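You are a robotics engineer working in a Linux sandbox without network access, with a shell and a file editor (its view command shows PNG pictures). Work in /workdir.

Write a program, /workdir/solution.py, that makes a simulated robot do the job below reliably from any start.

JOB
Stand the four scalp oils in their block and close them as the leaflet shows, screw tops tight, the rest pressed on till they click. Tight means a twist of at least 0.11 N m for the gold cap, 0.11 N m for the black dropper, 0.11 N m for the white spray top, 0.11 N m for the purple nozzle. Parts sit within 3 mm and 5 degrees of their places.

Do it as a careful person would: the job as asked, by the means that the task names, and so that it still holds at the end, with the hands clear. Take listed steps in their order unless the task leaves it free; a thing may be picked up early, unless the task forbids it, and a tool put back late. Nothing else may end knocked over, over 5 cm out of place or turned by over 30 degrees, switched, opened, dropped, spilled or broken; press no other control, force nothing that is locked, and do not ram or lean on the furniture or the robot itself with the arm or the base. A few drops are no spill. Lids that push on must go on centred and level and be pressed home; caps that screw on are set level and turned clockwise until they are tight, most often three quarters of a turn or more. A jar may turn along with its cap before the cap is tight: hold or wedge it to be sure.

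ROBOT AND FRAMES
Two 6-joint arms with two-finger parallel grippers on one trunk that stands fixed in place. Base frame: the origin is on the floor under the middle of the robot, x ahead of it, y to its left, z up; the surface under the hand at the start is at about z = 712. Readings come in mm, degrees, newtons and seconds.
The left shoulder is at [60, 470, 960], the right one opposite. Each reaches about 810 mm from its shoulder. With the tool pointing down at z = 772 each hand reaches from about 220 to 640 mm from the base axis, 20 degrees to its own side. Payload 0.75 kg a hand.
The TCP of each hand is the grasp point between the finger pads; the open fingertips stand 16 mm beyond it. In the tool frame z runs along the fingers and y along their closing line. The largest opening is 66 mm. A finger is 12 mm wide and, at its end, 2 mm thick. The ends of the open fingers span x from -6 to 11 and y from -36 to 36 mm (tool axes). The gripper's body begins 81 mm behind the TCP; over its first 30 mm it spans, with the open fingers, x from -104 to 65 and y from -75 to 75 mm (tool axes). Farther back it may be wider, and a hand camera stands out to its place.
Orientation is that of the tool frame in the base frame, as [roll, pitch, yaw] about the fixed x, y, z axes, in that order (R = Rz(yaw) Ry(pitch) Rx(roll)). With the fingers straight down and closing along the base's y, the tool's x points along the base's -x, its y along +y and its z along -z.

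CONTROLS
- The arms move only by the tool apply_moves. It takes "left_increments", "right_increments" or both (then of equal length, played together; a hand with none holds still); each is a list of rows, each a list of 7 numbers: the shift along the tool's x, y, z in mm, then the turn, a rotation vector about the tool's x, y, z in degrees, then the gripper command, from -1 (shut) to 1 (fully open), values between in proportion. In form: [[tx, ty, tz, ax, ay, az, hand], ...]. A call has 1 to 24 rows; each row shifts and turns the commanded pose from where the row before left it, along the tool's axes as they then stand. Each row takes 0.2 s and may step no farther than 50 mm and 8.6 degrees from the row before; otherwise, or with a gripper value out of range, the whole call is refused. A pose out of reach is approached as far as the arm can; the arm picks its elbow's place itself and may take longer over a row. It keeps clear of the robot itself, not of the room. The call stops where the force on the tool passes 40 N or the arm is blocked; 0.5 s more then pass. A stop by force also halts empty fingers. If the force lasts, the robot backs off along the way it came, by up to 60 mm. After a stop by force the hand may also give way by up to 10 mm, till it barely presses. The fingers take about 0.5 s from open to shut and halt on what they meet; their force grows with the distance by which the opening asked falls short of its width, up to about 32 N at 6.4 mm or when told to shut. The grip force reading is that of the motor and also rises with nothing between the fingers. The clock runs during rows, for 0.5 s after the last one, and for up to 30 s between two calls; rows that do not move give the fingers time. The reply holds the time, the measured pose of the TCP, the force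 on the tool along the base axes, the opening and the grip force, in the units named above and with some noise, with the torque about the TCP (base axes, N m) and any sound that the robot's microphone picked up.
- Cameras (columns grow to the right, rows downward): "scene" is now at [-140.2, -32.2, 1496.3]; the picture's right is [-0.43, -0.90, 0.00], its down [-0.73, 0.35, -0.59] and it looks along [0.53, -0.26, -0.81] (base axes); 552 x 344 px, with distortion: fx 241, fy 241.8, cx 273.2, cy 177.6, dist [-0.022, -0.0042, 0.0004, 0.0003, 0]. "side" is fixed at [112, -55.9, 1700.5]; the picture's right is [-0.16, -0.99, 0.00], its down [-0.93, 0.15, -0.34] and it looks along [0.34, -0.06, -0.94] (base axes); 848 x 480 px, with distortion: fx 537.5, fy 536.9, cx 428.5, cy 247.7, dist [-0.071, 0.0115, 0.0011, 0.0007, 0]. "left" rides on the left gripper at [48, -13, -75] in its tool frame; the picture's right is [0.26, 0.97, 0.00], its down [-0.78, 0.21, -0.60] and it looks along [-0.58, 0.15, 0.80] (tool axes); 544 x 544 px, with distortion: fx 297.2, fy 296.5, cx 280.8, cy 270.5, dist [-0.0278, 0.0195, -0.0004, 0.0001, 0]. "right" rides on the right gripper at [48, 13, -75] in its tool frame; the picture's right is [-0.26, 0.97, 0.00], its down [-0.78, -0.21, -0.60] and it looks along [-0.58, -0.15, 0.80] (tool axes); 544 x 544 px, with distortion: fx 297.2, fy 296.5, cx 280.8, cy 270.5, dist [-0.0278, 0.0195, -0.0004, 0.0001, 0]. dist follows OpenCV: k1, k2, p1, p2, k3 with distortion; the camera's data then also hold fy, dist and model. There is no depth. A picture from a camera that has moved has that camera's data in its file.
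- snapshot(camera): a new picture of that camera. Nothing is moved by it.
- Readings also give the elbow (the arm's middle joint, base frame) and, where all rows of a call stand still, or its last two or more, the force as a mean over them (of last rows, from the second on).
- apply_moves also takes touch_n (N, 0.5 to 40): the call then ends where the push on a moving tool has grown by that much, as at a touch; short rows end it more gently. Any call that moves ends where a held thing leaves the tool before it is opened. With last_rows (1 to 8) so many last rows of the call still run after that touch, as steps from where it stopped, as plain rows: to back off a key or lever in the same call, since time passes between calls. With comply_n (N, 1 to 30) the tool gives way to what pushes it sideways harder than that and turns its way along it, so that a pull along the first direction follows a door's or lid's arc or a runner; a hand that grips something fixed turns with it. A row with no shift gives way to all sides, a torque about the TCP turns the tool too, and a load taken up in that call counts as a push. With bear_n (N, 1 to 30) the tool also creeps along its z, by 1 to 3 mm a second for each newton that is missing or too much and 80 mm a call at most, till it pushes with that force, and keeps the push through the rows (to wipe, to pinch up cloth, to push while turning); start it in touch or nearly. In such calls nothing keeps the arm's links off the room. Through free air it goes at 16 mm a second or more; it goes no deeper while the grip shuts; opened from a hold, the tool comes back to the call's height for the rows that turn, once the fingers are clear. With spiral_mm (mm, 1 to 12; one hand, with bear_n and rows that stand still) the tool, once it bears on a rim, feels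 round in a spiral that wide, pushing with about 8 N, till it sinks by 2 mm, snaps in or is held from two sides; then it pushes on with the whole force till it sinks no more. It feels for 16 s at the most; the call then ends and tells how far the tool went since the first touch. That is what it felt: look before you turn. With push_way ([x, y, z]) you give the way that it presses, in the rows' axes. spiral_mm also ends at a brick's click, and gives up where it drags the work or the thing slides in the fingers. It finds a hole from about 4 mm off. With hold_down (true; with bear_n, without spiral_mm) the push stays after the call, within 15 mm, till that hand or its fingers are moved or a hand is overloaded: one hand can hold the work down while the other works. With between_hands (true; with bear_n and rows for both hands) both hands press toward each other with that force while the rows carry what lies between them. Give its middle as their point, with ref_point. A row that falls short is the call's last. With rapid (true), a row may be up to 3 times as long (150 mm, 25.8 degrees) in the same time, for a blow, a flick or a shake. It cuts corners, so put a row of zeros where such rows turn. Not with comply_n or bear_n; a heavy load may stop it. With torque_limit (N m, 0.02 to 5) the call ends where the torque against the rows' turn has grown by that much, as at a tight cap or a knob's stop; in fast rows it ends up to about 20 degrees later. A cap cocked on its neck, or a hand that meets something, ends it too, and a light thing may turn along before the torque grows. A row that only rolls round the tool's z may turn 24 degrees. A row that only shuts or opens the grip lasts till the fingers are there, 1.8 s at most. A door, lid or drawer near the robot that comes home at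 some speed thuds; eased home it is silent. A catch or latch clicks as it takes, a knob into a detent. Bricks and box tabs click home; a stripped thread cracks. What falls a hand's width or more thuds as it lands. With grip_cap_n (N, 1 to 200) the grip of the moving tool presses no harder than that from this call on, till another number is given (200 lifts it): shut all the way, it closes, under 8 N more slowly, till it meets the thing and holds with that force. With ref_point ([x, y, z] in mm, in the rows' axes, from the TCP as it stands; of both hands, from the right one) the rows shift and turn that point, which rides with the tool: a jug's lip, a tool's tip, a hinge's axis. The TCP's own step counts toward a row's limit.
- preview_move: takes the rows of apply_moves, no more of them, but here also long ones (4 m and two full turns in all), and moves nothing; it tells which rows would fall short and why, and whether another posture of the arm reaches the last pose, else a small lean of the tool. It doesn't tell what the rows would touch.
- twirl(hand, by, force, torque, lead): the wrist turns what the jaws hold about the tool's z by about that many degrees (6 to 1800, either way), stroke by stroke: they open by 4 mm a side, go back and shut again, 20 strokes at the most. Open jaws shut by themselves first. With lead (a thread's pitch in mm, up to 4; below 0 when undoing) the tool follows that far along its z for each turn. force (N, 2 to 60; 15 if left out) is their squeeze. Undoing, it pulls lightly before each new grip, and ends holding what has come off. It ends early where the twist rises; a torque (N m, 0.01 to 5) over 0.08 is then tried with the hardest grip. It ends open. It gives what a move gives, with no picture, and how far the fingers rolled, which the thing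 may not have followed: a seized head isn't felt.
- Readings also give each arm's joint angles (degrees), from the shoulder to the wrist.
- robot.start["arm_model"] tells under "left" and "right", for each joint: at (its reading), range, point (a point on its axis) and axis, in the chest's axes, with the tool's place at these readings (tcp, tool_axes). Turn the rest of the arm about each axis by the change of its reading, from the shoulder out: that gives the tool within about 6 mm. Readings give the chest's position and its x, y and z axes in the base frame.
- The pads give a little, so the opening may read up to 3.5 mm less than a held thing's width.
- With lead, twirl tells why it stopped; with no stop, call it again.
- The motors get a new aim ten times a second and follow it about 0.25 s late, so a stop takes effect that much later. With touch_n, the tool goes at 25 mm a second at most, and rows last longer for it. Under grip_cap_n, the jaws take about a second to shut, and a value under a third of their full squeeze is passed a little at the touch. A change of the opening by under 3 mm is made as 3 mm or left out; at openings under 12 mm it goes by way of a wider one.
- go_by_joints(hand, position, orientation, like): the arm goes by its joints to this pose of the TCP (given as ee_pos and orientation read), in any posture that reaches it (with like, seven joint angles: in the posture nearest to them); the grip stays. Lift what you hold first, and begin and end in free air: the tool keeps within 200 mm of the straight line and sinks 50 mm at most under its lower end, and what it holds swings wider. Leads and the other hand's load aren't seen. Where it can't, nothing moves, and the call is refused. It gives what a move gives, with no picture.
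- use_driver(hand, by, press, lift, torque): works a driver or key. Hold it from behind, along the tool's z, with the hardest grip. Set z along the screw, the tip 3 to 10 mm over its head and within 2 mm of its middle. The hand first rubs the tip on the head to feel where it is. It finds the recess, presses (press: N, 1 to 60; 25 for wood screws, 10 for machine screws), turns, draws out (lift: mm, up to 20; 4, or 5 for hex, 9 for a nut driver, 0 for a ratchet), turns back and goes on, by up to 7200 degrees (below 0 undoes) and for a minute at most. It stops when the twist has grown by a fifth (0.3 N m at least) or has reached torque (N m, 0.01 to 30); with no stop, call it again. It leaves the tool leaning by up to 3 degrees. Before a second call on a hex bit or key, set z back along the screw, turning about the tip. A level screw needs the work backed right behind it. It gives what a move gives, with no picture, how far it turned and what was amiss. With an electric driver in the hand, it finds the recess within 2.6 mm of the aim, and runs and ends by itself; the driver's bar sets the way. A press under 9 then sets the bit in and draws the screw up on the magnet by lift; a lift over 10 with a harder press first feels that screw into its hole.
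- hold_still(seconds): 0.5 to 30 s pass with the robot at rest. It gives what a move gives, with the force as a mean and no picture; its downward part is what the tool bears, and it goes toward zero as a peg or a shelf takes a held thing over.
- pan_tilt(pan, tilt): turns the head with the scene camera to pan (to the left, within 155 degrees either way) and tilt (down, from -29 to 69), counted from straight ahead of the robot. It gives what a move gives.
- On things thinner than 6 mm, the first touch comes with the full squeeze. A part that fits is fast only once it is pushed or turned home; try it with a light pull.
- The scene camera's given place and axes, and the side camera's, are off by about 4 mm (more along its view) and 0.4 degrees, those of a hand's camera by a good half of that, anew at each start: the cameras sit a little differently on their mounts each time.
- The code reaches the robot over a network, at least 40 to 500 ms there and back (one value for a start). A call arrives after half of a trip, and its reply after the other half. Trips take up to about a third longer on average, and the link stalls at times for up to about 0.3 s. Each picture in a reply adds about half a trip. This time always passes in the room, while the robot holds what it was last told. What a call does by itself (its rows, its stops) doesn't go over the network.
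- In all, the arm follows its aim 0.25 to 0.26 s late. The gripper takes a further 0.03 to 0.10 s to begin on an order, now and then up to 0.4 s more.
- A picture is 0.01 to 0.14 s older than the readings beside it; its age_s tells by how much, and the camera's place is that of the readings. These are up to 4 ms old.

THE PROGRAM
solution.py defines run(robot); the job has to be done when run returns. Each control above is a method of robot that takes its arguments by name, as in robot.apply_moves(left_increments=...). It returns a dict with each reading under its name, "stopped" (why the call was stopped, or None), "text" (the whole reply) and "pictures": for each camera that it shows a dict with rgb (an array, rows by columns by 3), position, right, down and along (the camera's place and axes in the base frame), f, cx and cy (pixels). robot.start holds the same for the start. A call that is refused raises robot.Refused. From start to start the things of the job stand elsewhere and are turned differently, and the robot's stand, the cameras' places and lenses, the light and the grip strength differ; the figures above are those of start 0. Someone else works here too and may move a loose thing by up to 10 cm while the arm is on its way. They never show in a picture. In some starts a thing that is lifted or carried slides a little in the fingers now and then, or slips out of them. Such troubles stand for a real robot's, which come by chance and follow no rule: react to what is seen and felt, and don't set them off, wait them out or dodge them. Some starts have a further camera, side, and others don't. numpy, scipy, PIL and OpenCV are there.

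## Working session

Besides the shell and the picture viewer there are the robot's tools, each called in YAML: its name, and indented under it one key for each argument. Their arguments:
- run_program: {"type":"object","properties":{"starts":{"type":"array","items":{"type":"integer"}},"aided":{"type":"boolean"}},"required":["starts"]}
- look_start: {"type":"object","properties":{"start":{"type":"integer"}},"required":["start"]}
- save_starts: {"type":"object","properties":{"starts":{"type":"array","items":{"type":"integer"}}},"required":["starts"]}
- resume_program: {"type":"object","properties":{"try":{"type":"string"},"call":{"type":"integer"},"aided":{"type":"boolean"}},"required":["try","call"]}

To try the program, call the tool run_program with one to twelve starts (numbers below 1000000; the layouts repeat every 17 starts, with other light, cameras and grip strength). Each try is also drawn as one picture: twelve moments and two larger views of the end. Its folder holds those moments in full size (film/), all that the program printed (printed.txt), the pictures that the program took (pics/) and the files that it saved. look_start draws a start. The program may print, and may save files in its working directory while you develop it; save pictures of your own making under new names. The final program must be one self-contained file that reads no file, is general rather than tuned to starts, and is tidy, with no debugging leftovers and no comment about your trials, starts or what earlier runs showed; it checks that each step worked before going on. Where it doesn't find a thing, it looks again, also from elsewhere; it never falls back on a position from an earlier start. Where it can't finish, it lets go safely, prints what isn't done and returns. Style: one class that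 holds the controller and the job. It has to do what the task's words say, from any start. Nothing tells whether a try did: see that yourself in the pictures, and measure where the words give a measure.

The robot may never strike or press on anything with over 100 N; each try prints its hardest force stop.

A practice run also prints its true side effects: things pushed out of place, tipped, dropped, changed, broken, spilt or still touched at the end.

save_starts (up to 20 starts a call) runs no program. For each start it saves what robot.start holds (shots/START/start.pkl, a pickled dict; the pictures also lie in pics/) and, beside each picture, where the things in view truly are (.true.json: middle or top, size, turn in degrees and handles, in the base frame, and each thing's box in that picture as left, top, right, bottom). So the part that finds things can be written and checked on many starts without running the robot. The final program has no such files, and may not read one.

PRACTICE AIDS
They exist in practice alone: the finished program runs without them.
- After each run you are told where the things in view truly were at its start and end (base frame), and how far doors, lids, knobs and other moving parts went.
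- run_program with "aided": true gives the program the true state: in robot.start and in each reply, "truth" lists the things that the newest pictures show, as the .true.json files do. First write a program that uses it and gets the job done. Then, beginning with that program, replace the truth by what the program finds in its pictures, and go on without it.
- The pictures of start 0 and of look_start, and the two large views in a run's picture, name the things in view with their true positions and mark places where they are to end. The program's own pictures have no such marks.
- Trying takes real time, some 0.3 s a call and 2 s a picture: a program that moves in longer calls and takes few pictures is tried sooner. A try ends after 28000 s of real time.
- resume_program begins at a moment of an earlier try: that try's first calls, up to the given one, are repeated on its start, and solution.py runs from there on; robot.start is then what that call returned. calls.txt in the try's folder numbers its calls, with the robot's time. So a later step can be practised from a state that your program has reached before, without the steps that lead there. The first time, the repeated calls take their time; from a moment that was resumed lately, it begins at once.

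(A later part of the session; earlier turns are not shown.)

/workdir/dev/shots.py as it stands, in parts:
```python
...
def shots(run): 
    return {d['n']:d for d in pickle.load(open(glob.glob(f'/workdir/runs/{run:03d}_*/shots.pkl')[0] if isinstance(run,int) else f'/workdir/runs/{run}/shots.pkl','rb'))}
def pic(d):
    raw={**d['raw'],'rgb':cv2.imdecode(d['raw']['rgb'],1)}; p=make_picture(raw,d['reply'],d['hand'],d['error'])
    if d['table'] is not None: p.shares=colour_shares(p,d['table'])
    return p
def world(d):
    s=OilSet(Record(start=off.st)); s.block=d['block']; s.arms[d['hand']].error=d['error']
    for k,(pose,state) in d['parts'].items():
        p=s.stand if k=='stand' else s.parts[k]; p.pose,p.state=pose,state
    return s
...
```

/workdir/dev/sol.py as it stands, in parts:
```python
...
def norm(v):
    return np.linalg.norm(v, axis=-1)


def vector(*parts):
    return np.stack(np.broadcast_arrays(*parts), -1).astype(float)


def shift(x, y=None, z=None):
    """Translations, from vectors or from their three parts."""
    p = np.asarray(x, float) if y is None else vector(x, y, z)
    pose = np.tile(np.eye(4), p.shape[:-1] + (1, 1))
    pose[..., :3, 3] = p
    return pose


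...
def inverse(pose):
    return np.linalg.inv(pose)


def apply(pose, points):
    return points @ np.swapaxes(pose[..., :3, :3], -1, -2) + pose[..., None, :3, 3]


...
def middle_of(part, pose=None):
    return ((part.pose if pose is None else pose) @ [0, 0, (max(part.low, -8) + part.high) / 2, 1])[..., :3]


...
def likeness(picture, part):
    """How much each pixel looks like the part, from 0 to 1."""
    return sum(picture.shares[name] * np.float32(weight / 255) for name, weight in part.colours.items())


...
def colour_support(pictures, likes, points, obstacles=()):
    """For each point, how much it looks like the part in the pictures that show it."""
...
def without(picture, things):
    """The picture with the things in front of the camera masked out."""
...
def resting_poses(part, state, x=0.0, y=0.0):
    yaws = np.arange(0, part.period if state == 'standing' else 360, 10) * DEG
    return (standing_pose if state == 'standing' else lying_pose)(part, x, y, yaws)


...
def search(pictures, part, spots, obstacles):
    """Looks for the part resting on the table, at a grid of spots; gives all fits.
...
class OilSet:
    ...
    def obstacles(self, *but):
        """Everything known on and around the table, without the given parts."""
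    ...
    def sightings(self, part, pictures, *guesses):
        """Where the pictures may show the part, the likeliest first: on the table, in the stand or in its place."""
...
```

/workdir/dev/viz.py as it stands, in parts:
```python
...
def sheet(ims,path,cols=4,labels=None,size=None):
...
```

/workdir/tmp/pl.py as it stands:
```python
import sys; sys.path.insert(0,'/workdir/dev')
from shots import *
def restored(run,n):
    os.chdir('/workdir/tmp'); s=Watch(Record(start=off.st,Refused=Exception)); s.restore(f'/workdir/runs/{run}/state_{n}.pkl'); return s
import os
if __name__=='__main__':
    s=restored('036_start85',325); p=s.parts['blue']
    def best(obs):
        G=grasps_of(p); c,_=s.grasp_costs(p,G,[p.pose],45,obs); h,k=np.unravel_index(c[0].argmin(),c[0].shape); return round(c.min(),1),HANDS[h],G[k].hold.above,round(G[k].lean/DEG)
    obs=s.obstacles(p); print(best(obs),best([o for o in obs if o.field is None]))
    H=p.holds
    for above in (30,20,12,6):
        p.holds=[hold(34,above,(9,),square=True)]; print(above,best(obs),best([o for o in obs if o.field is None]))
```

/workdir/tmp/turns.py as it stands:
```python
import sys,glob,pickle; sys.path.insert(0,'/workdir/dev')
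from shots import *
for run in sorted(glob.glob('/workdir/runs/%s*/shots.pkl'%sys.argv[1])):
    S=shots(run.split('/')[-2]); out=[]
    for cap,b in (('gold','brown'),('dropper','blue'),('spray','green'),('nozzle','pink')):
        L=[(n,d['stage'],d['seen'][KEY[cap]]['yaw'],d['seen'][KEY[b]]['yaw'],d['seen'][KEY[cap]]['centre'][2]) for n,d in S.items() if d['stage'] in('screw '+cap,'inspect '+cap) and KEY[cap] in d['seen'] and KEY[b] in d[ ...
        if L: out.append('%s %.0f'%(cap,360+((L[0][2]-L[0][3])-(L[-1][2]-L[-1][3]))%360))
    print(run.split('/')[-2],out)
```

run_program:
  starts: [114,115,116,117,118,119,120,121]
  aided: true

```text
start 114: the program ran to its end; ended at 1340 s after 856 calls; force stops 0; side effects: none; picture: runs/041_start114/film.png
truly, at the start (base frame, mm): brown square bottle middle [554.0, 313.0, 752.0], turned -77.0 degrees; blue square bottle middle [322.0, 462.0, 752.0], turned -21.0 degrees; green square bottle middle [535.0, 80.0, 760.0], turned 175.0 degrees; pink square bottle middle [467.0, 453.0, 762.0], turned -84.0 degrees; roller ball plug middle [539.0, -46.0, 795.0], turned 2.0 degrees; gold cap middle [292.0, 90.0, 724.0], turned -101.0 degrees; black dropper middle [541.0, -101.0, 787.0], turned 2.0 degrees; white spray top middle [542.0, -156.0, 776.0], turned 2.0 degrees; clear spray cover middle [246.0, -99.0, 724.0], turned -130.0 degrees; purple nozzle middle [352.0, 53.0, 723.0], turned -123.0 degrees; red tip cap middle [236.0, 74.0, 719.0], turned -134.0 degrees; dropper stand middle [541.0, -101.0, 752.0], turned -88.0 degrees; brass leg middle [296.0, -350.0, 765.0], turned 0.0 degrees; marble bottle block middle [446.0, 140.0, 729.0], turned -90.0 degrees; brass leg middle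 [296.0, -400.0, 765.0], turned 0.0 degrees; brass leg middle [296.0, -450.0, 765.0], turned 0.0 degrees
truly, at the end (base frame, mm): brown square bottle middle [446.0, 236.0, 760.0], turned -90.0 degrees; blue square bottle middle [446.0, 174.0, 760.0], turned -2.0 degrees; green square bottle middle [446.0, 110.0, 768.0], turned 178.0 degrees; pink square bottle middle [446.0, 44.0, 770.0], turned 178.0 degrees; roller ball plug middle [446.0, 236.0, 803.0], turned 95.0 degrees; gold cap middle [446.0, 236.0, 803.0], turned -78.0 degrees; black dropper middle [446.0, 174.0, 782.0], turned -132.0 degrees; white spray top middle [446.0, 110.0, 787.0], turned 163.0 degrees; clear spray cover middle [446.0, 110.0, 832.0], turned -108.0 degrees; purple nozzle middle [446.0, 44.0, 831.0], turned -100.0 degrees; red tip cap middle [446.0, 44.0, 850.0], turned 119.0 degrees; brass leg middle [296.0, -500.0, 765.0], turned 0.0 degrees; brass leg middle [296.0, -450.0, 765.0], turned 0.0 degrees; brass leg middle [296.0, -400.0, 765.0], turned 0.0 degrees; brass leg middle [296.0, -350.0, 765.0], turned 0.0 degrees; leg block middle [296.0, -425.0, 722.0], turned -90.0 degrees
All four oils stand closed in their block.
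calls 856 pics 201 sim 1339.6 real 883 cpu 134

start 115: the program ran to its end; ended at 1638 s after 891 calls; force stops 0; side effects: none; picture: runs/041_start115/film.png
truly, at the start (base frame, mm): brown square bottle middle [535.0, 103.0, 752.0], turned -131.0 degrees; blue square bottle middle [301.0, 85.0, 752.0], turned -147.0 degrees; green square bottle middle [461.0, 175.0, 760.0], turned -141.0 degrees; pink square bottle middle [420.0, 277.0, 762.0], turned 115.0 degrees; roller ball plug middle [500.0, -212.0, 795.0], turned 7.0 degrees; gold cap middle [297.0, -183.0, 724.0], turned 161.0 degrees; black dropper middle [507.0, -266.0, 787.0], turned 7.0 degrees; white spray top middle [514.0, -321.0, 776.0], turned 7.0 degrees; clear spray cover middle [360.0, 88.0, 724.0], turned -36.0 degrees; purple nozzle middle [413.0, -270.0, 723.0], turned 164.0 degrees; red tip cap middle [272.0, -44.0, 719.0], turned 25.0 degrees; dropper stand middle [507.0, -266.0, 752.0], turned -83.0 degrees; marble bottle block middle [446.0, -10.0, 729.0], turned -90.0 degrees; leaflet middle [712.0, -85.0, 845.0], turned -83.0 degrees; brass leg middle [296.0, -500.0, 765.0], turned 0.0 degrees
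truly, at the end (base frame, mm): brown square bottle middle [446.0, 86.0, 760.0], turned 177.0 degrees; blue square bottle middle [446.0, 24.0, 760.0], turned -92.0 degrees; green square bottle middle [446.0, -40.0, 768.0], turned -91.0 degrees; pink square bottle middle [446.0, -106.0, 770.0], turned 178.0 degrees; roller ball plug middle [446.0, 86.0, 803.0], turned 113.0 degrees; gold cap middle [446.0, 86.0, 803.0], turned -69.0 degrees; black dropper middle [446.0, 24.0, 782.0], turned -28.0 degrees; white spray top middle [446.0, -40.0, 787.0], turned 134.0 degrees; clear spray cover middle [446.0, -40.0, 832.0], turned -51.0 degrees; purple nozzle middle [446.0, -106.0, 831.0], turned -49.0 degrees; red tip cap middle [446.0, -106.0, 850.0], turned 54.0 degrees; brass leg middle [296.0, -500.0, 765.0], turned 0.0 degrees; brass leg middle [296.0, -550.0, 765.0], turned 0.0 degrees; brass leg middle [296.0, -600.0, 765.0], turned 0.0 degrees; brass leg middle [296.0, -650.0, 765.0], turned 0.0 degrees; leg block middle [296.0, -575.0, 722.0], turned -90.0 degrees
All four oils stand closed in their block.
calls 891 pics 199 sim 1637.3 real 964 cpu 134

start 116: the program ran to its end; ended at 1427 s after 861 calls; force stops 0; side effects: none; picture: runs/041_start116/film.png
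truly, at the start (base frame, mm): brown square bottle middle [351.0, 214.0, 752.0], turned 101.0 degrees; blue square bottle middle [600.0, 207.0, 752.0], turned -97.0 degrees; green square bottle middle [337.0, 286.0, 760.0], turned -103.0 degrees; pink square bottle middle [374.0, 396.0, 762.0], turned -134.0 degrees; roller ball plug middle [439.0, -114.0, 795.0], turned -17.0 degrees; gold cap middle [319.0, -141.0, 724.0], turned 163.0 degrees; black dropper middle [423.0, -166.0, 787.0], turned -17.0 degrees; white spray top middle [407.0, -219.0, 776.0], turned -17.0 degrees; clear spray cover middle [545.0, 123.0, 724.0], turned 104.0 degrees; purple nozzle middle [338.0, 147.0, 723.0], turned 92.0 degrees; red tip cap middle [362.0, 58.0, 719.0], turned -28.0 degrees; marble bottle block middle [446.0, 140.0, 729.0], turned -90.0 degrees; dropper stand middle [423.0, -166.0, 752.0], turned -107.0 degrees; brass leg middle [296.0, -350.0, 765.0], turned 0.0 degrees; leaflet middle [758.0, 173.0, 845.0], turned -86.0 degrees; brass leg middle [296.0, -400.0, 765.0], turned 0.0 degrees
truly, at the end (base frame, mm): brown square bottle middle [446.0, 236.0, 760.0], turned 87.0 degrees; blue square bottle middle [446.0, 174.0, 760.0], turned -92.0 degrees; green square bottle middle [446.0, 110.0, 768.0], turned 178.0 degrees; pink square bottle middle [446.0, 44.0, 770.0], turned 90.0 degrees; roller ball plug middle [446.0, 236.0, 803.0], turned -62.0 degrees; gold cap middle [446.0, 236.0, 803.0], turned -23.0 degrees; black dropper middle [446.0, 174.0, 782.0], turned -132.0 degrees; white spray top middle [446.0, 110.0, 787.0], turned -132.0 degrees; clear spray cover middle [446.0, 110.0, 832.0], turned 99.0 degrees; purple nozzle middle [446.0, 44.0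, 831.0], turned -71.0 degrees; red tip cap middle [446.0, 44.0, 850.0], turned 100.0 degrees; brass leg middle [296.0, -500.0, 765.0], turned 0.0 degrees; brass leg middle [296.0, -450.0, 765.0], turned 0.0 degrees; brass leg middle [296.0, -400.0, 765.0], turned 0.0 degrees; brass leg middle [296.0, -350.0, 765.0], turned 0.0 degrees; leg block middle [296.0, -425.0, 722.0], turned -90.0 degrees
All four oils stand closed in their block.
calls 861 pics 202 sim 1426.5 real 923 cpu 143

start 117: the program ran to its end; ended at 1556 s after 977 calls; force stops 0; side effects: none; picture: runs/041_start117/film.png
truly, at the start (base frame, mm): brown square bottle middle [568.0, 176.0, 752.0], turned -40.0 degrees; blue square bottle middle [412.0, 53.0, 752.0], turned -168.0 degrees; green square bottle middle [315.0, 16.0, 760.0], turned 178.0 degrees; pink square bottle middle [366.0, 119.0, 762.0], turned -53.0 degrees; roller ball plug middle [508.0, -261.0, 795.0], turned -4.0 degrees; gold cap middle [656.0, -322.0, 724.0], turned -91.0 degrees; black dropper middle [504.0, -316.0, 787.0], turned -4.0 degrees; white spray top middle [500.0, -370.0, 776.0], turned -4.0 degrees; clear spray cover middle [625.0, -162.0, 724.0], turned 52.0 degrees; purple nozzle middle [292.0, -119.0, 723.0], turned -163.0 degrees; red tip cap middle [646.0, -388.0, 719.0], turned 67.0 degrees; marble bottle block middle [496.0, -60.0, 729.0], turned -90.0 degrees; dropper stand middle [504.0, -316.0, 752.0], turned -94.0 degrees; brass leg middle [346.0, -550.0, 765.0], turned 0.0 degrees; brass leg middle [346.0, -600.0, 765.0], turned 0.0 degrees
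truly, at the end (base frame, mm): brown square bottle middle [496.0, 36.0, 760.0], turned -93.0 degrees; blue square bottle middle [496.0, -26.0, 760.0], turned 178.0 degrees; green square bottle middle [496.0, -90.0, 768.0], turned 178.0 degrees; pink square bottle middle [496.0, -156.0, 770.0], turned -92.0 degrees; roller ball plug middle [496.0, 36.0, 803.0], turned 48.0 degrees; gold cap middle [496.0, 36.0, 803.0], turned -74.0 degrees; black dropper middle [496.0, -26.0, 782.0], turned -17.0 degrees; white spray top middle [496.0, -90.0, 787.0], turned 126.0 degrees; clear spray cover middle [496.0, -90.0, 832.0], turned 68.0 degrees; purple nozzle middle [496.0, -156.0, 831.0], turned -26.0 degrees; red tip cap middle [496.0, -156.0, 850.0], turned 72.0 degrees; brass leg middle [346.0, -550.0, 765.0], turned 0.0 degrees; brass leg middle [346.0, -600.0, 765.0], turned 0.0 degrees; brass leg middle [346.0, -650.0, 765.0], turned 0.0 degrees; leg block middle [346.0, -625.0, 722.0], turned -90.0 degrees; brass leg middle [346.0, -700.0, 765.0], turned 0.0 degrees
All four oils stand closed in their block.
calls 977 pics 228 sim 1556.0 real 984 cpu 148

start 118: the program ran to its end; ended at 1805 s after 950 calls; force stops 0; side effects: none; picture: runs/041_start118/film.png
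truly, at the start (base frame, mm): brown square bottle middle [506.0, 159.0, 752.0], turned -62.0 degrees; blue square bottle middle [521.0, 261.0, 752.0], turned -105.0 degrees; green square bottle middle [595.0, 65.0, 760.0], turned 117.0 degrees; pink square bottle middle [399.0, 86.0, 762.0], turned 144.0 degrees; roller ball plug middle [482.0, -230.0, 795.0], turned 10.0 degrees; gold cap middle [398.0, 4.0, 724.0], turned -78.0 degrees; black dropper middle [491.0, -285.0, 787.0], turned 10.0 degrees; white spray top middle [501.0, -339.0, 776.0], turned 10.0 degrees; clear spray cover middle [357.0, -167.0, 724.0], turned 123.0 degrees; purple nozzle middle [342.0, -64.0, 723.0], turned -30.0 degrees; red tip cap middle [620.0, -310.0, 719.0], turned 24.0 degrees; marble bottle block middle [496.0, -10.0, 729.0], turned -90.0 degrees; dropper stand middle [491.0, -285.0, 752.0], turned -80.0 degrees; brass leg middle [346.0, -500.0, 765.0], turned 0.0 degrees; brass leg middle [346.0, -550.0, 765.0], turned 0.0 degrees; brass leg middle [346.0, -600.0, 765.0], turned 0.0 degrees
truly, at the end (base frame, mm): brown square bottle middle [496.0, 86.0, 760.0], turned -93.0 degrees; blue square bottle middle [496.0, 24.0, 760.0], turned -92.0 degrees; green square bottle middle [496.0, -40.0, 768.0], turned 89.0 degrees; pink square bottle middle [496.0, -106.0, 770.0], turned 179.0 degrees; roller ball plug middle [496.0, 86.0, 803.0], turned 64.0 degrees; gold cap middle [496.0, 86.0, 803.0], turned 174.0 degrees; black dropper middle [496.0, 24.0, 782.0], turned 129.0 degrees; white spray top middle [496.0, -40.0, 787.0], turned 128.0 degrees; clear spray cover middle [496.0, -40.0, 832.0], turned -119.0 degrees; purple nozzle middle [496.0, -106.0, 831.0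], turned -21.0 degrees; red tip cap middle [496.0, -106.0, 850.0], turned 34.0 degrees; brass leg middle [346.0, -500.0, 765.0], turned 0.0 degrees; brass leg middle [346.0, -550.0, 765.0], turned 0.0 degrees; brass leg middle [346.0, -600.0, 765.0], turned 0.0 degrees; brass leg middle [346.0, -650.0, 765.0], turned 0.0 degrees; leg block middle [346.0, -575.0, 722.0], turned -90.0 degrees
All four oils stand closed in their block.
calls 950 pics 205 sim 1804.4 real 1021 cpu 135

start 119: the program ran to its end; ended at 1514 s after 1036 calls; force stops 0; side effects: none; picture: runs/041_start119/film.png
truly, at the start (base frame, mm): brown square bottle middle [453.0, -65.0, 752.0], turned 140.0 degrees; blue square bottle middle [659.0, 83.0, 752.0], turned -73.0 degrees; green square bottle middle [455.0, 94.0, 760.0], turned 139.0 degrees; pink square bottle middle [654.0, -18.0, 762.0], turned -118.0 degrees; roller ball plug middle [556.0, -213.0, 795.0], turned 1.0 degrees; gold cap middle [357.0, -182.0, 724.0], turned -89.0 degrees; black dropper middle [557.0, -268.0, 787.0], turned 1.0 degrees; white spray top middle [558.0, -323.0, 776.0], turned 1.0 degrees; clear spray cover middle [388.0, 4.0, 724.0], turned -151.0 degrees; purple nozzle middle [617.0, -442.0, 723.0], turned 8.0 degrees; red tip cap middle [459.0, -173.0, 719.0], turned 151.0 degrees; marble bottle block middle [546.0, -10.0, 729.0], turned -90.0 degrees; dropper stand middle [557.0, -268.0, 752.0], turned -89.0 degrees; brass leg middle [396.0, -500.0, 765.0], turned 0.0 degrees; brass leg middle [396.0, -550.0, 765.0], turned 0.0 degrees
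truly, at the end (base frame, mm): brown square bottle middle [546.0, 86.0, 760.0], turned 87.0 degrees; blue square bottle middle [546.0, 24.0, 760.0], turned -92.0 degrees; green square bottle middle [546.0, -40.0, 768.0], turned 88.0 degrees; pink square bottle middle [546.0, -106.0, 770.0], turned 179.0 degrees; roller ball plug middle [546.0, 86.0, 803.0], turned -38.0 degrees; gold cap middle [546.0, 86.0, 803.0], turned 174.0 degrees; black dropper middle [546.0, 24.0, 782.0], turned -82.0 degrees; white spray top middle [546.0, -40.0, 787.0], turned 123.0 degrees; clear spray cover middle [546.0, -40.0, 832.0], turned 162.0 degrees; purple nozzle middle [546.0, -106.0, 831.0], turned -48.0 degrees; red tip cap middle [546.0, -106.0, 850.0], turned 153.0 degrees; brass leg middle [396.0, -500.0, 765.0], turned 0.0 degrees; brass leg middle [396.0, -550.0, 765.0], turned 0.0 degrees; brass leg middle [396.0, -600.0, 765.0], turned 0.0 degrees; brass leg middle [396.0, -650.0, 765.0], turned 0.0 degrees; leg block middle [396.0, -575.0, 722.0], turned -90.0 degrees
All four oils stand closed in their block.
calls 1036 pics 213 sim 1514.0 real 974 cpu 142

start 120: the program ran to its end; ended at 1632 s after 889 calls; force stops 0; side effects: none; picture: runs/041_start120/film.png
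truly, at the start (base frame, mm): brown square bottle middle [572.0, 323.0, 752.0], turned -37.0 degrees; blue square bottle middle [330.0, 140.0, 752.0], turned -135.0 degrees; green square bottle middle [414.0, 160.0, 760.0], turned -90.0 degrees; pink square bottle middle [590.0, 66.0, 762.0], turned 123.0 degrees; roller ball plug middle [549.0, -108.0, 795.0], turned -5.0 degrees; gold cap middle [511.0, 268.0, 724.0], turned -167.0 degrees; black dropper middle [544.0, -163.0, 787.0], turned -5.0 degrees; white spray top middle [539.0, -218.0, 776.0], turned -5.0 degrees; clear spray cover middle [342.0, -193.0, 724.0], turned 50.0 degrees; purple nozzle middle [405.0, 42.0, 723.0], turned -129.0 degrees; red tip cap middle [322.0, -2.0, 719.0], turned 30.0 degrees; marble bottle block middle [496.0, 90.0, 729.0], turned -90.0 degrees; dropper stand middle [544.0, -163.0, 752.0], turned -95.0 degrees; brass leg middle [346.0, -400.0, 765.0], turned 0.0 degrees; brass leg middle [346.0, -450.0, 765.0], turned 0.0 degrees
truly, at the end (base frame, mm): brown square bottle middle [496.0, 186.0, 760.0], turned -93.0 degrees; blue square bottle middle [496.0, 124.0, 760.0], turned 178.0 degrees; green square bottle middle [496.0, 60.0, 768.0], turned -1.0 degrees; pink square bottle middle [496.0, -6.0, 770.0], turned 89.0 degrees; roller ball plug middle [496.0, 186.0, 803.0], turned 37.0 degrees; gold cap middle [496.0, 186.0, 803.0], turned -66.0 degrees; black dropper middle [496.0, 124.0, 782.0], turned -117.0 degrees; white spray top middle [496.0, 60.0, 787.0], turned -131.0 degrees; clear spray cover middle [496.0, 60.0, 832.0], turned -47.0 degrees; purple nozzle middle [496.0, -6.0, 831.0], turned -103.0 degrees; red tip cap middle [496.0, -6.0, 850.0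], turned 81.0 degrees; brass leg middle [346.0, -500.0, 765.0], turned 0.0 degrees; brass leg middle [346.0, -450.0, 765.0], turned 0.0 degrees; brass leg middle [346.0, -550.0, 765.0], turned 0.0 degrees; brass leg middle [346.0, -400.0, 765.0], turned 0.0 degrees; leg block middle [346.0, -475.0, 722.0], turned -90.0 degrees
All four oils stand closed in their block.
calls 889 pics 201 sim 1631.5 real 987 cpu 137

start 121: the program ran to its end; ended at 1262 s after 857 calls; force stops 0; side effects: none; picture: runs/041_start121/film.png
truly, at the start (base frame, mm): brown square bottle middle [293.0, 278.0, 752.0], turned -164.0 degrees; blue square bottle middle [466.0, 391.0, 752.0], turned 19.0 degrees; green square bottle middle [328.0, 177.0, 760.0], turned -72.0 degrees; pink square bottle middle [302.0, 425.0, 762.0], turned -97.0 degrees; roller ball plug middle [468.0, -46.0, 795.0], turned -5.0 degrees; gold cap middle [352.0, -111.0, 724.0], turned -134.0 degrees; black dropper middle [464.0, -101.0, 787.0], turned -5.0 degrees; white spray top middle [460.0, -156.0, 776.0], turned -5.0 degrees; clear spray cover middle [534.0, 161.0, 724.0], turned 120.0 degrees; purple nozzle middle [354.0, -240.0, 723.0], turned -60.0 degrees; red tip cap middle [536.0, -198.0, 719.0], turned 172.0 degrees; warmer base middle [446.0, -660.0, 722.0], turned -90.0 degrees; copper spoon middle [296.0, -642.0, 720.0], turned 90.0 degrees; red candle cup middle [296.0, -785.0, 727.0], turned 0.0 degrees; brass leg middle [296.0, -500.0, 765.0], turned 0.0 degrees; marble bottle block middle [446.0, 140.0, 729.0], turned -90.0 degrees
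truly, at the end (base frame, mm): brown square bottle middle [446.0, 236.0, 760.0], turned -180.0 degrees; blue square bottle middle [446.0, 174.0, 760.0], turned -2.0 degrees; green square bottle middle [446.0, 110.0, 768.0], turned -92.0 degrees; pink square bottle middle [446.0, 44.0, 770.0], turned 179.0 degrees; roller ball plug middle [446.0, 236.0, 803.0], turned 62.0 degrees; gold cap middle [446.0, 236.0, 803.0], turned 134.0 degrees; black dropper middle [446.0, 174.0, 782.0], turned -117.0 degrees; white spray top middle [446.0, 110.0, 787.0], turned 108.0 degrees; clear spray cover middle [446.0, 110.0, 832.0], turned 99.0 degrees; purple nozzle middle [446.0, 44.0, 831.0], turned -66.0 degrees; red tip cap middle [446.0, 44.0, 850.0], turned 163.0 degrees; brass leg middle [296.0, -500.0, 765.0], turned 0.0 degrees; brass leg middle [296.0, -450.0, 765.0], turned 0.0 degrees; brass leg middle [296.0, -400.0, 765.0], turned 0.0 degrees; brass leg middle [296.0, -350.0, 765.0], turned 0.0 degrees; leg block middle [296.0, -425.0, 722.0], turned -90.0 degrees
All four oils stand closed in their block.
calls 857 pics 199 sim 1262.0 real 864 cpu 131
```

```bash
cd /workdir; python3 - <<'E'
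import re,glob,collections,numpy as np
for f in sorted(glob.glob('runs/039_*/log.txt')+glob.glob('runs/041_*/log.txt')):
    k=None; L=collections.Counter(); heard=collections.Counter(); tilt={}; ph=[]; sv=0; z={}
    for l in open(f,errors='ignore'):
        m=re.search(r'== state (\w+)',l)
        if m:
            if m[1]=='survey': sv+=1
            else: k=m[1]
        if 'loosen' in l: L[k]+=1
        if 'push_home' in l: ph.append(k)
        m=re.search(r"heard: ([^']*)",l)
        if m: heard[m[1]]+=1
        m=re.search(r'seated (\w+) ([-\d.]+) .*tilt \d+/(\d+)',l)
        if m: tilt[m[1]]=int(m[3]); z[m[1]]=float(m[2])
    print(f[5:17],'surveys',sv,dict(L),ph,dict(heard),'tilt',max(tilt.values()),'z %.1f %.1f'%(min(z.values()),max(z.values())))
E
for r in runs/041_*; do python3 tmp/turns.py $(basename $r) 2>&1 | tr '\n' ' ' | cut -c1-200; done
```

```text
039_start100 surveys 1 {'pink': 1} [] {'snap': 3} tilt 0 z -0.1 1.1
039_start101 surveys 1 {'green': 1, 'pink': 1} ['plug'] {'snap': 3} tilt 0 z -0.1 0.8
039_start102 surveys 1 {} [] {'snap': 3} tilt 0 z -0.2 0.8
039_start103 surveys 2 {'blue': 1, 'green': 1, 'pink': 1, 'gold': 2} [] {'snap': 3} tilt 0 z -0.1 0.7
039_start104 surveys 1 {'gold': 2, 'dropper': 1, 'spray': 1, 'cover': 1} [] {'snap': 3} tilt 0 z -0.4 0.5
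039_start105 surveys 2 {'spray': 1} [] {'snap': 3} tilt 0 z -0.3 0.8
039_start98/ surveys 1 {'pink': 1, 'plug': 1} [] {'snap': 3} tilt 0 z -0.1 0.7
039_start99/ surveys 1 {'gold': 3} [] {'snap': 3} tilt 0 z -0.3 0.6
041_start114 surveys 1 {} [] {'snap': 3} tilt 0 z -0.4 0.9
041_start115 surveys 1 {'green': 1, 'pink': 1} [] {'snap': 3} tilt 0 z 0.1 0.6
041_start116 surveys 1 {} [] {'snap': 3} tilt 0 z -0.5 0.5
041_start117 surveys 2 {'plug': 1, 'dropper': 1} ['plug'] {'snap': 3} tilt 0 z 0.1 0.6
041_start118 surveys 1 {'green': 1, 'gold': 2} [] {'snap': 3} tilt 0 z -0.1 0.6
041_start119 surveys 1 {'blue': 1, 'plug': 1, 'gold': 1, 'dropper': 1} [] {'snap': 3} tilt 0 z -0.2 0.6
041_start120 surveys 1 {} [] {'snap': 3} tilt 0 z -0.4 0.6
041_start121 surveys 1 {'green': 1, 'gold': 1} [] {'snap': 3} tilt 0 z -0.1 0.7
041_start114 ['gold 540', 'dropper 540', 'spray 540', 'nozzle 540'] 
041_start115 ['gold 540', 'dropper 541', 'spray 540', 'nozzle 540'] 
041_start116 ['gold 540', 'dropper 539', 'spray 540', 'nozzle 540'] 
041_start117 ['gold 540', 'dropper 540', 'spray 540', 'nozzle 540'] 
041_start118 ['gold 541', 'dropper 540', 'spray 540', 'nozzle 540'] 
041_start119 ['gold 541', 'dropper 540', 'spray 540', 'nozzle 540'] 
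041_start120 ['gold 540', 'dropper 540', 'spray 540', 'nozzle 539'] 
041_start121 ['gold 539', 'dropper 539', 'spray 540', 'nozzle 540'] 
```

```bash
cd /workdir && grep -a "located .* False" runs/03[3-9]*/log.txt runs/04*/log.txt | awk '{print $1,$3}' | sed 's/runs.//; s/.log.txt:[0-9]*\/[0-9]*//' | uniq -c | tr '\n' ';'; echo; grep -a -B6 -A1 "located .* False" runs/041_start117/log.txt | cut -c1-170; grep -a "sight plug\|located plug\|located stand" runs/041_start117/log.txt | cut -c1-170
```

```text
      1 033_start58 stand;      1 033_start58 plug;      1 033_start58 dropper;      1 033_start58 spray;      1 033_start64 stand;      1 033_start64 plug;      1 033_start64 dropper;      1 033_start64 spray;      3 034_start68 plug;     10 034_start71 plug;     14 034_start72 plug;      3 035_start74 brown;      3 035_start77 spray;      3 035_start78 brown;      1 036_start83 nozzle;      1 037_start91 cover;      1 037_start92 stand;      1 037_start92 plug;      1 037_start92 dropper;      1 037_start92 spray;      4 037_start95 plug;      3 040_start109 gold;      3 040_start110 nozzle;      1 040_start112 plug;      3 040_start113 cover;      1 041_start117 nozzle;
146/335   sight spray 2 rac [ 500. -369.] 1.36 2.0 | rac [ 500. -369.] 1.36 2.0 | lyi [ 302. -599.] 0.43 1.0
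146/335 located spray racked err [ 0.5 -0.6  1.1] tilt 0/0 
146/335   sight cover 9 sta [ 624. -160.] 1.37 2.0 | lyi [ 624. -161.] 0.82 2.0 | lyi [ 624. -162.] 0.79 2.0
151/352   sight cover 2 sta [ 624. -160.] 1.12 2.0 | sta [ 624. -160.] 1.11 2.0 | lyi [ 622. -155.] 0.53 2.0
151/352 located cover standing err [ 0.  -0.1  0.6] tilt 0/0 
151/352   sight nozzle 9 lyi [775. -82.] 0.19 2.0 | sta [755. -83.] 0.16 2.0 | lyi [781. -65.] 0.15 2.0
151/352 located nozzle None False
151/352   sight tip 9 lyi [ 647. -386.] 1.12 3.6 | lyi [ 646. -386.] 1.11 3.6 | lyi [ 646. -386.] 1.11 3.6
105/205 located stand standing err [ 0.4  0.4 -0.5] tilt 0/0  RSS 430
125/273   sight plug 9 rac [ 507. -259.] 1.06 2.5 | lyi [ 619. -157.] 0.60 2.0 | lyi [ 617. -158.] 0.53 2.0
131/295   sight plug 2 rac [ 507. -259.] 1.08 1.7 | rac [ 507. -259.] 1.08 1.7 | lyi [777. 107.] 0.85 1.0
131/295 located plug racked err [0.3 0.3 0.5] tilt 0/0 
```

```bash
cd /workdir && grep -a "sight stand" runs/033_start58/log.txt runs/033_start64/log.txt runs/037_start92/log.txt runs/035_start75/log.txt runs/040_start109/log.txt runs/039_start98/log.txt | cut -c6-150; python3 - <<'E'
import re,glob
for f in sorted(glob.glob('/workdir/runs/039_*/log.txt')+glob.glob('/workdir/runs/04[01]_*/log.txt')+glob.glob('/workdir/runs/03[67]_*/log.txt')):
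    m=re.search(r'sight stand 9 (.*)',open(f,errors='ignore').read())
    print(f[14:26],' '.join(x[0]+'/'+x[1] for x in re.findall(r'\] ([\d.]+) ([\d.]+)',m[1])[:2]),end=' | ')
E
cd tmp; python3 - <<'E'
from pl import *
run='037_start92'; S=shots(run); ns=[n for n in sorted(S) if S[n]['stage']=='survey'][:27:3]
viz.sheet([pic(S[n]).rgb for n in ns],'/workdir/tmp/a.png',5,[str(n) for n in ns],size=300)
E
```

```text
033_start58/log.txt:100/183   sight stand 9 sta [318. -71.] 0.09 1.4 | sta [ 323. -256.] 0.07 1.2 | sta [311. -92.] 0.05 1.2
033_start58/log.txt:235/468   sight stand 9 sta [ 409. -104.] 1.16 3.8 | sta [ 409. -104.] 1.16 3.2 | sta [ 345. -234.] 0.08 2.7
033_start58/log.txt:239/478   sight stand 2 sta [ 409. -104.] 1.27 1.9 | sta [ 409. -104.] 1.26 1.9 | sta [ 409. -104.] 1.26 1.9
033_start64/log.txt:101/186   sight stand 9 sta [ 221. -482.] 0.14 1.0 | sta [ 415. -309.] 0.08 1.5 | sta [ 547. -163.] 0.04 1.9
033_start64/log.txt:245/496   sight stand 9 sta [ 503. -268.] 1.25 1.9 | sta [ 471. -271.] 0.41 1.3 | sta [ 542. -172.] 0.07 1.2
033_start64/log.txt:249/506   sight stand 2 sta [ 503. -268.] 1.15 1.8 | sta [ 513. -269.] 0.26 1.8 | sta [ 542. -147.] 0.08 1.2
037_start92/log.txt:102/189   sight stand 9 sta [ 337. -412.] 0.17 1.4 | sta [ 333. -256.] 0.12 1.1 | sta [330. -48.] 0.09 1.5
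037_start92/log.txt:106/197   sight stand 2 sta [ 389. -438.] 0.54 1.7 | sta [ 343. -411.] 0.27 2.0 | sta [ 390. -231.] 0.25 0.5
037_start92/log.txt:247/528   sight stand 9 sta [ 410. -104.] 1.17 3.8 | sta [ 410. -103.] 1.16 3.2 | sta [ 389. -373.] 0.21 1.5
037_start92/log.txt:252/544   sight stand 2 sta [ 410. -104.] 1.18 1.9 | sta [ 410. -104.] 1.18 1.9 | sta [ 410. -104.] 1.17 1.9
035_start75/log.txt:100/172   sight stand 9 sta [ 408. -104.] 1.18 1.6 | sta [ 334. -412.] 0.17 1.5 | sta [ 286. -415.] 0.14 1.9
035_start75/log.txt:104/181   sight stand 2 sta [ 409. -104.] 1.22 1.7 | sta [420. -10.] 0.48 1.1 | sta [405.  41.] 0.20 1.0
040_start109/log.txt:100/206   sight stand 9 sta [ 409. -104.] 1.21 1.7 | sta [ 389. -410.] 0.29 1.2 | sta [ 245. -306.] 0.13 1.1
040_start109/log.txt:104/216   sight stand 2 sta [ 409. -104.] 1.15 1.7 | sta [ 408. -111.] 0.80 1.8 | sta [ 409. -104.] 0.75 1.8
039_start98/log.txt:101/182   sight stand 9 sta [ 504. -269.] 1.14 2.8 | sta [ 504. -269.] 1.13 2.8 | sta [ 505. -269.] 0.98 2.0
039_start98/log.txt:105/191   sight stand 2 sta [ 504. -269.] 1.33 1.8 | sta [ 504. -269.] 1.32 1.8 | sta [ 509. -227.] 0.14 1.5
036_start82/ 0.81/1.4 0.77/1.6 | 036_start83/ 1.29/2.4 1.29/2.0 | 036_start84/ 1.36/1.3 1.31/1.7 | 036_start85/ 1.32/1.2 1.31/1.4 | 036_start86/ 1.27/1.6 1.26/1.9 | 036_start87/ 1.28/2.0 1.28/2.0 | 036_start88/ 1.33/2.1 1.38/0.8 | 036_start89/ 1.32/2.5 1.31/2.6 | 037_start90/ 1.30/1.4 1.34/1.0 | 037_start91/ 1.24/2.1 0.08/2.7 | 037_start92/ 0.17/1.4 0.12/1.1 | 037_start93/ 1.22/1.6 0.58/0.8 | 037_start94/ 1.38/2.3 1.38/2.3 | 037_start95/ 1.17/1.4 1.16/1.4 | 037_start96/ 1.26/2.5 0.91/2.5 | 037_start97/ 1.25/1.5 1.25/1.5 | 039_start100 1.32/2.0 1.32/2.0 | 039_start101 1.29/1.6 1.29/1.2 | 039_start102 1.34/1.4 1.32/1.2 | 039_start103 1.30/1.6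 1.26/1.8 | 039_start104 1.26/2.1 1.24/2.0 | 039_start105 1.30/2.1 1.20/0.8 | 039_start98/ 1.14/2.8 1.13/2.8 | 039_start99/ 1.00/1.4 0.98/1.6 | 040_start106 1.30/2.6 1.29/2.2 | 040_start107 1.33/1.3 1.31/1.5 | 040_start108 1.27/1.9 1.26/2.1 | 040_start109 1.21/1.7 0.29/1.2 | 040_start110 1.17/1.2 0.28/1.5 | 040_start111 1.38/2.3 1.37/1.7 | 040_start112 1.20/1.5 1.28/1.0 | 040_start113 0.76/1.9 0.50/2.2 | 041_start114 1.35/1.5 0.12/1.5 | 041_start115 1.16/2.8 0.89/2.0 | 041_start116 1.24/1.4 1.22/1.4 | 041_start117 1.32/2.1 1.30/2.5 | 041_start118 1.22/1.2 1.21/1.3 | 041_start119 1.29/1.4 1.34/1.1 | 041_start120 1.30/1.6 1.22/1.9 | 041_start121 1.26/2.0 1.26/2.0 | 
```

View /workdir/tmp/a.png

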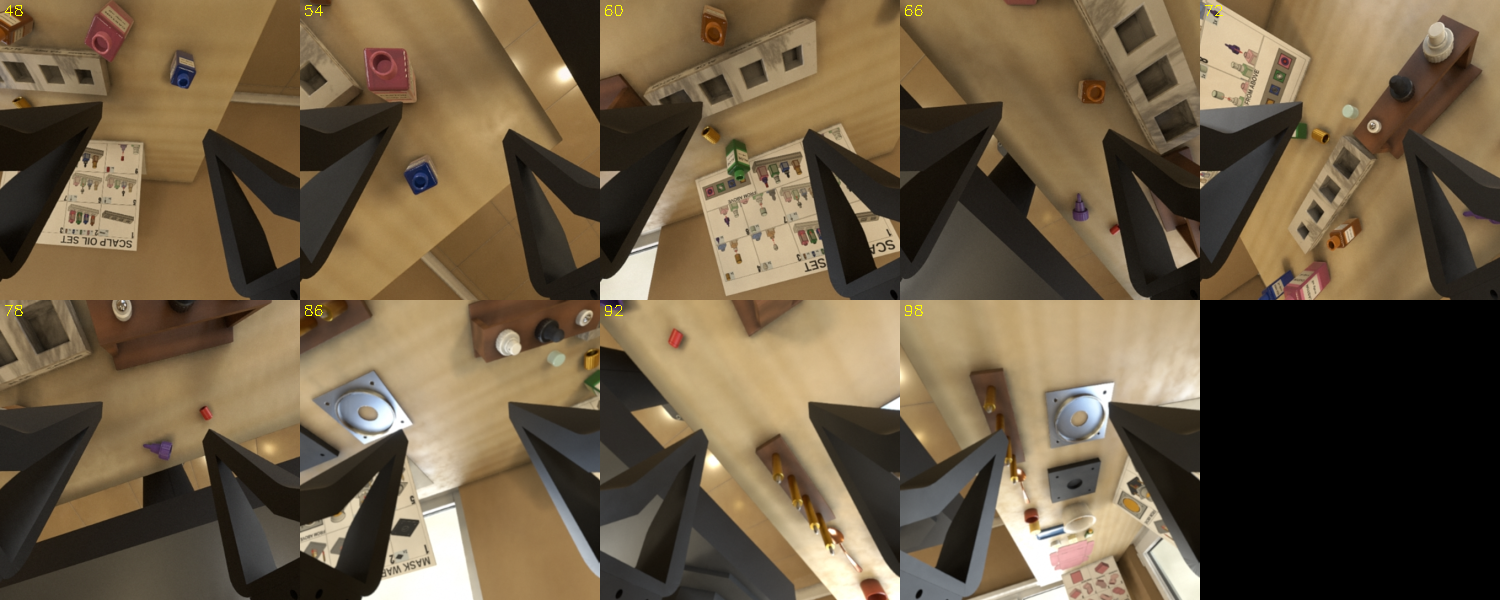

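```bash
cd /workdir/tmp && cat > t6.py <<'E'
from pl import *
import re,sys
ims=[];lab=[]
for run in ('037_start92','033_start64','033_start58','040_start113'):
    S=shots(run); ns=[n for n in sorted(S) if S[n]['stage']=='survey'][:27:3]
    s=world(S[ns[-1]]); P=[pic(S[n]) for n in ns]; part=s.stand
    obstacles,(x,y)=s.obstacles(part),s.block[:2,3]
    spots=vector(*np.meshgrid(np.arange(170,x+340,4),np.arange(y-560,y+440,4)),0)
    likes=[likeness(p,part) for p in P]; ov=[without(p,obstacles) for p in P]
    core=apply(resting_poses(part,'standing'),part.core).mean((0,1))*UP
    sup=cv2.GaussianBlur(colour_support(ov,likes,spots+core),(0,0),.8)
    ims.append(np.dstack([np.uint8(sup.T[::-1,::-1]*255)]*3).repeat(2,0).repeat(2,1)); lab.append(run)
    F=s.sightings(part,P); print(run,[(middle_of(part,f.pose)[:2].round().tolist(),round(float(f.support),2)) for f in F])
    ims.append(np.dstack([np.uint8(likes[4].clip(0,1)*255)]*3)); lab.append('like')
viz.sheet(ims,'/workdir/tmp/a.png',4,lab,size=380)
E
python3 t6.py
```

```text
037_start92 [([337.0, -412.0], 0.17), ([333.0, -256.0], 0.12), ([330.0, -48.0], 0.09), ([313.0, -113.0], 0.09), ([584.0, 65.0], 0.14), ([312.0, -122.0], 0.08)]
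033_start64 [([503.0, -268.0], 1.15), ([491.0, -171.0], 0.58), ([282.0, -563.0], 0.22), ([221.0, -482.0], 0.14), ([415.0, -309.0], 0.08), ([546.0, -162.0], 0.04)]
033_start58 [([300.0, -411.0], 0.23), ([318.0, -71.0], 0.09), ([665.0, 191.0], 0.17), ([323.0, -256.0], 0.07), ([311.0, -92.0], 0.05), ([317.0, -114.0], 0.14)]
040_start113 [([425.0, -291.0], 0.76), ([398.0, -287.0], 0.5), ([445.0, -145.0], 0.27), ([389.0, -558.0], 0.23), ([373.0, -423.0], 0.06), ([350.0, -431.0], 0.06)]
```

View /workdir/tmp/a.png

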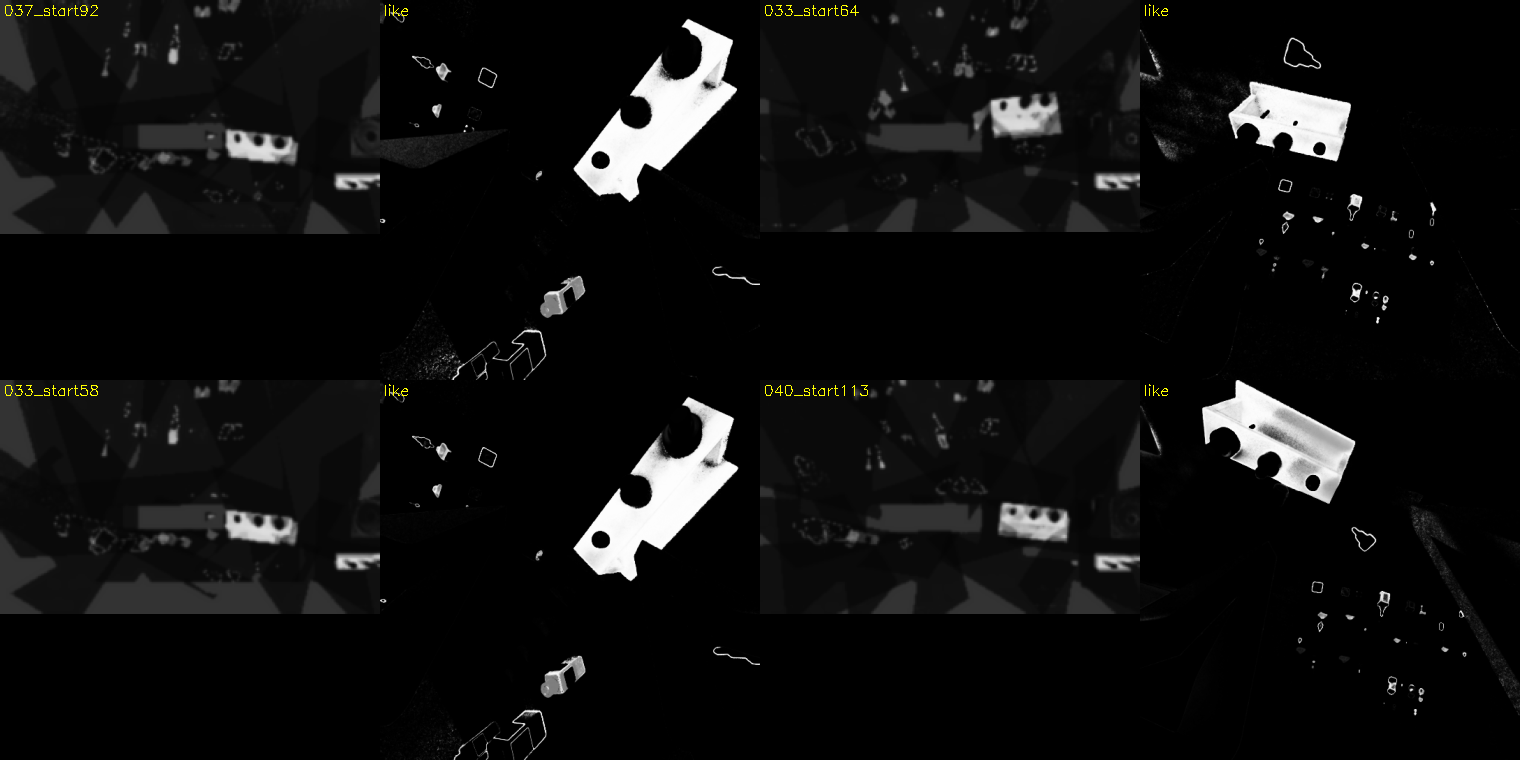

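```bash
cd /workdir/tmp && cat > t7.py <<'E'
from pl import *
import sys
def skin(part,inset):
    return np.concatenate([p.middle+(p.points[3::6]-p.middle)*np.maximum(1-inset/p.size,0) for p in part.shown if not p.dark])
for run in sys.argv[2:]:
    S=shots(run); ns=[n for n in sorted(S) if S[n]['stage']=='survey'][:27:3]
    s=world(S[ns[-1]]); P=[pic(S[n]) for n in ns]
    W=[d for d in S.values() if 'marble bottle block' in d['seen']][0]['seen']['marble bottle block']['centre']; W=s.block@inverse(shift(W[0],W[1],746))
    out=[]
    for k in sys.argv[1].split(','):
        part=s.stand if k=='stand' else s.parts[k]
        T=[S[n]['seen'][KEY[k]] for n in ns if KEY[k] in S[n]['seen']]
        if not T: continue
        c=apply(W,np.array([T[0]['centre']]))[0]; r=[]
        for inset in (3,part.stride,1.6*part.stride):
            part.skin=skin(part,inset); F=s.sightings(part,P)
            good=[f for f in F if norm((middle_of(part,f.pose)-c)[:2])<8 and f.state=='standing']
            r.append('%d%s'%(len(good),'' if good and good[0] is F[0] else '!'))
        out.append(k+' '+'/'.join(r))
    print(run,' '.join(out),flush=True)
E
R=$(cd ../runs; ls -d 033_* 036_* 037_* 039_* 040_* 041_* | tr '\n' ' '); A=$(echo $R | cut -d' ' -f1-26); B=$(echo $R | cut -d' ' -f27-); (OMP_NUM_THREADS=1 timeout 560 python3 t7.py stand $A > o1.txt 2>&1 &  OMP_NUM_THREADS=1 timeout 560 python3 t7.py stand $B > o2.txt 2>&1; wait); cat o1.txt o2.txt | sed 's/_start/_/; s/stand //' | tr '\n' ';'
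```

```text
033_53 2/3/3;033_54 2/2/3;033_58 0!/2/2;033_61 3/3/4;033_62 1/2/2;033_63 3/4/3;033_64 1/2/2;033_65 2/3/3;036_82 3/3/3;036_83 3/4/4;036_84 2/3/4;036_85 2/3/3;036_86 2/4/5;036_87 3/3/3;036_88 3/4/4;036_89 3/3/3;037_90 2/3/3;037_91 1/4/5;037_92 0!/3/3;037_93 1/2/2;037_94 4/5/5;037_95 4/4/4;037_96 3/3/3;037_97 2/3/3;039_100 4/4/4;039_101 2/4/3;039_102 2/3/3;039_103 3/3/3;039_104 3/3/3;039_105 3/3/3;039_98 3/3/3;039_99 2/3/3;040_106 3/3/4;040_107 2/2/2;040_108 2/2/3;040_109 1/2/3;040_110 1/3/1;040_111 3/3/3;040_112 ;040_113 1/3/3;041_114 1/4/4;041_115 2/2/2;041_116 3/4/4;041_117 3/4/4;041_118 2/2/3;041_119 2/3/3;041_120 2/3/3;041_121 3/4/4;
```

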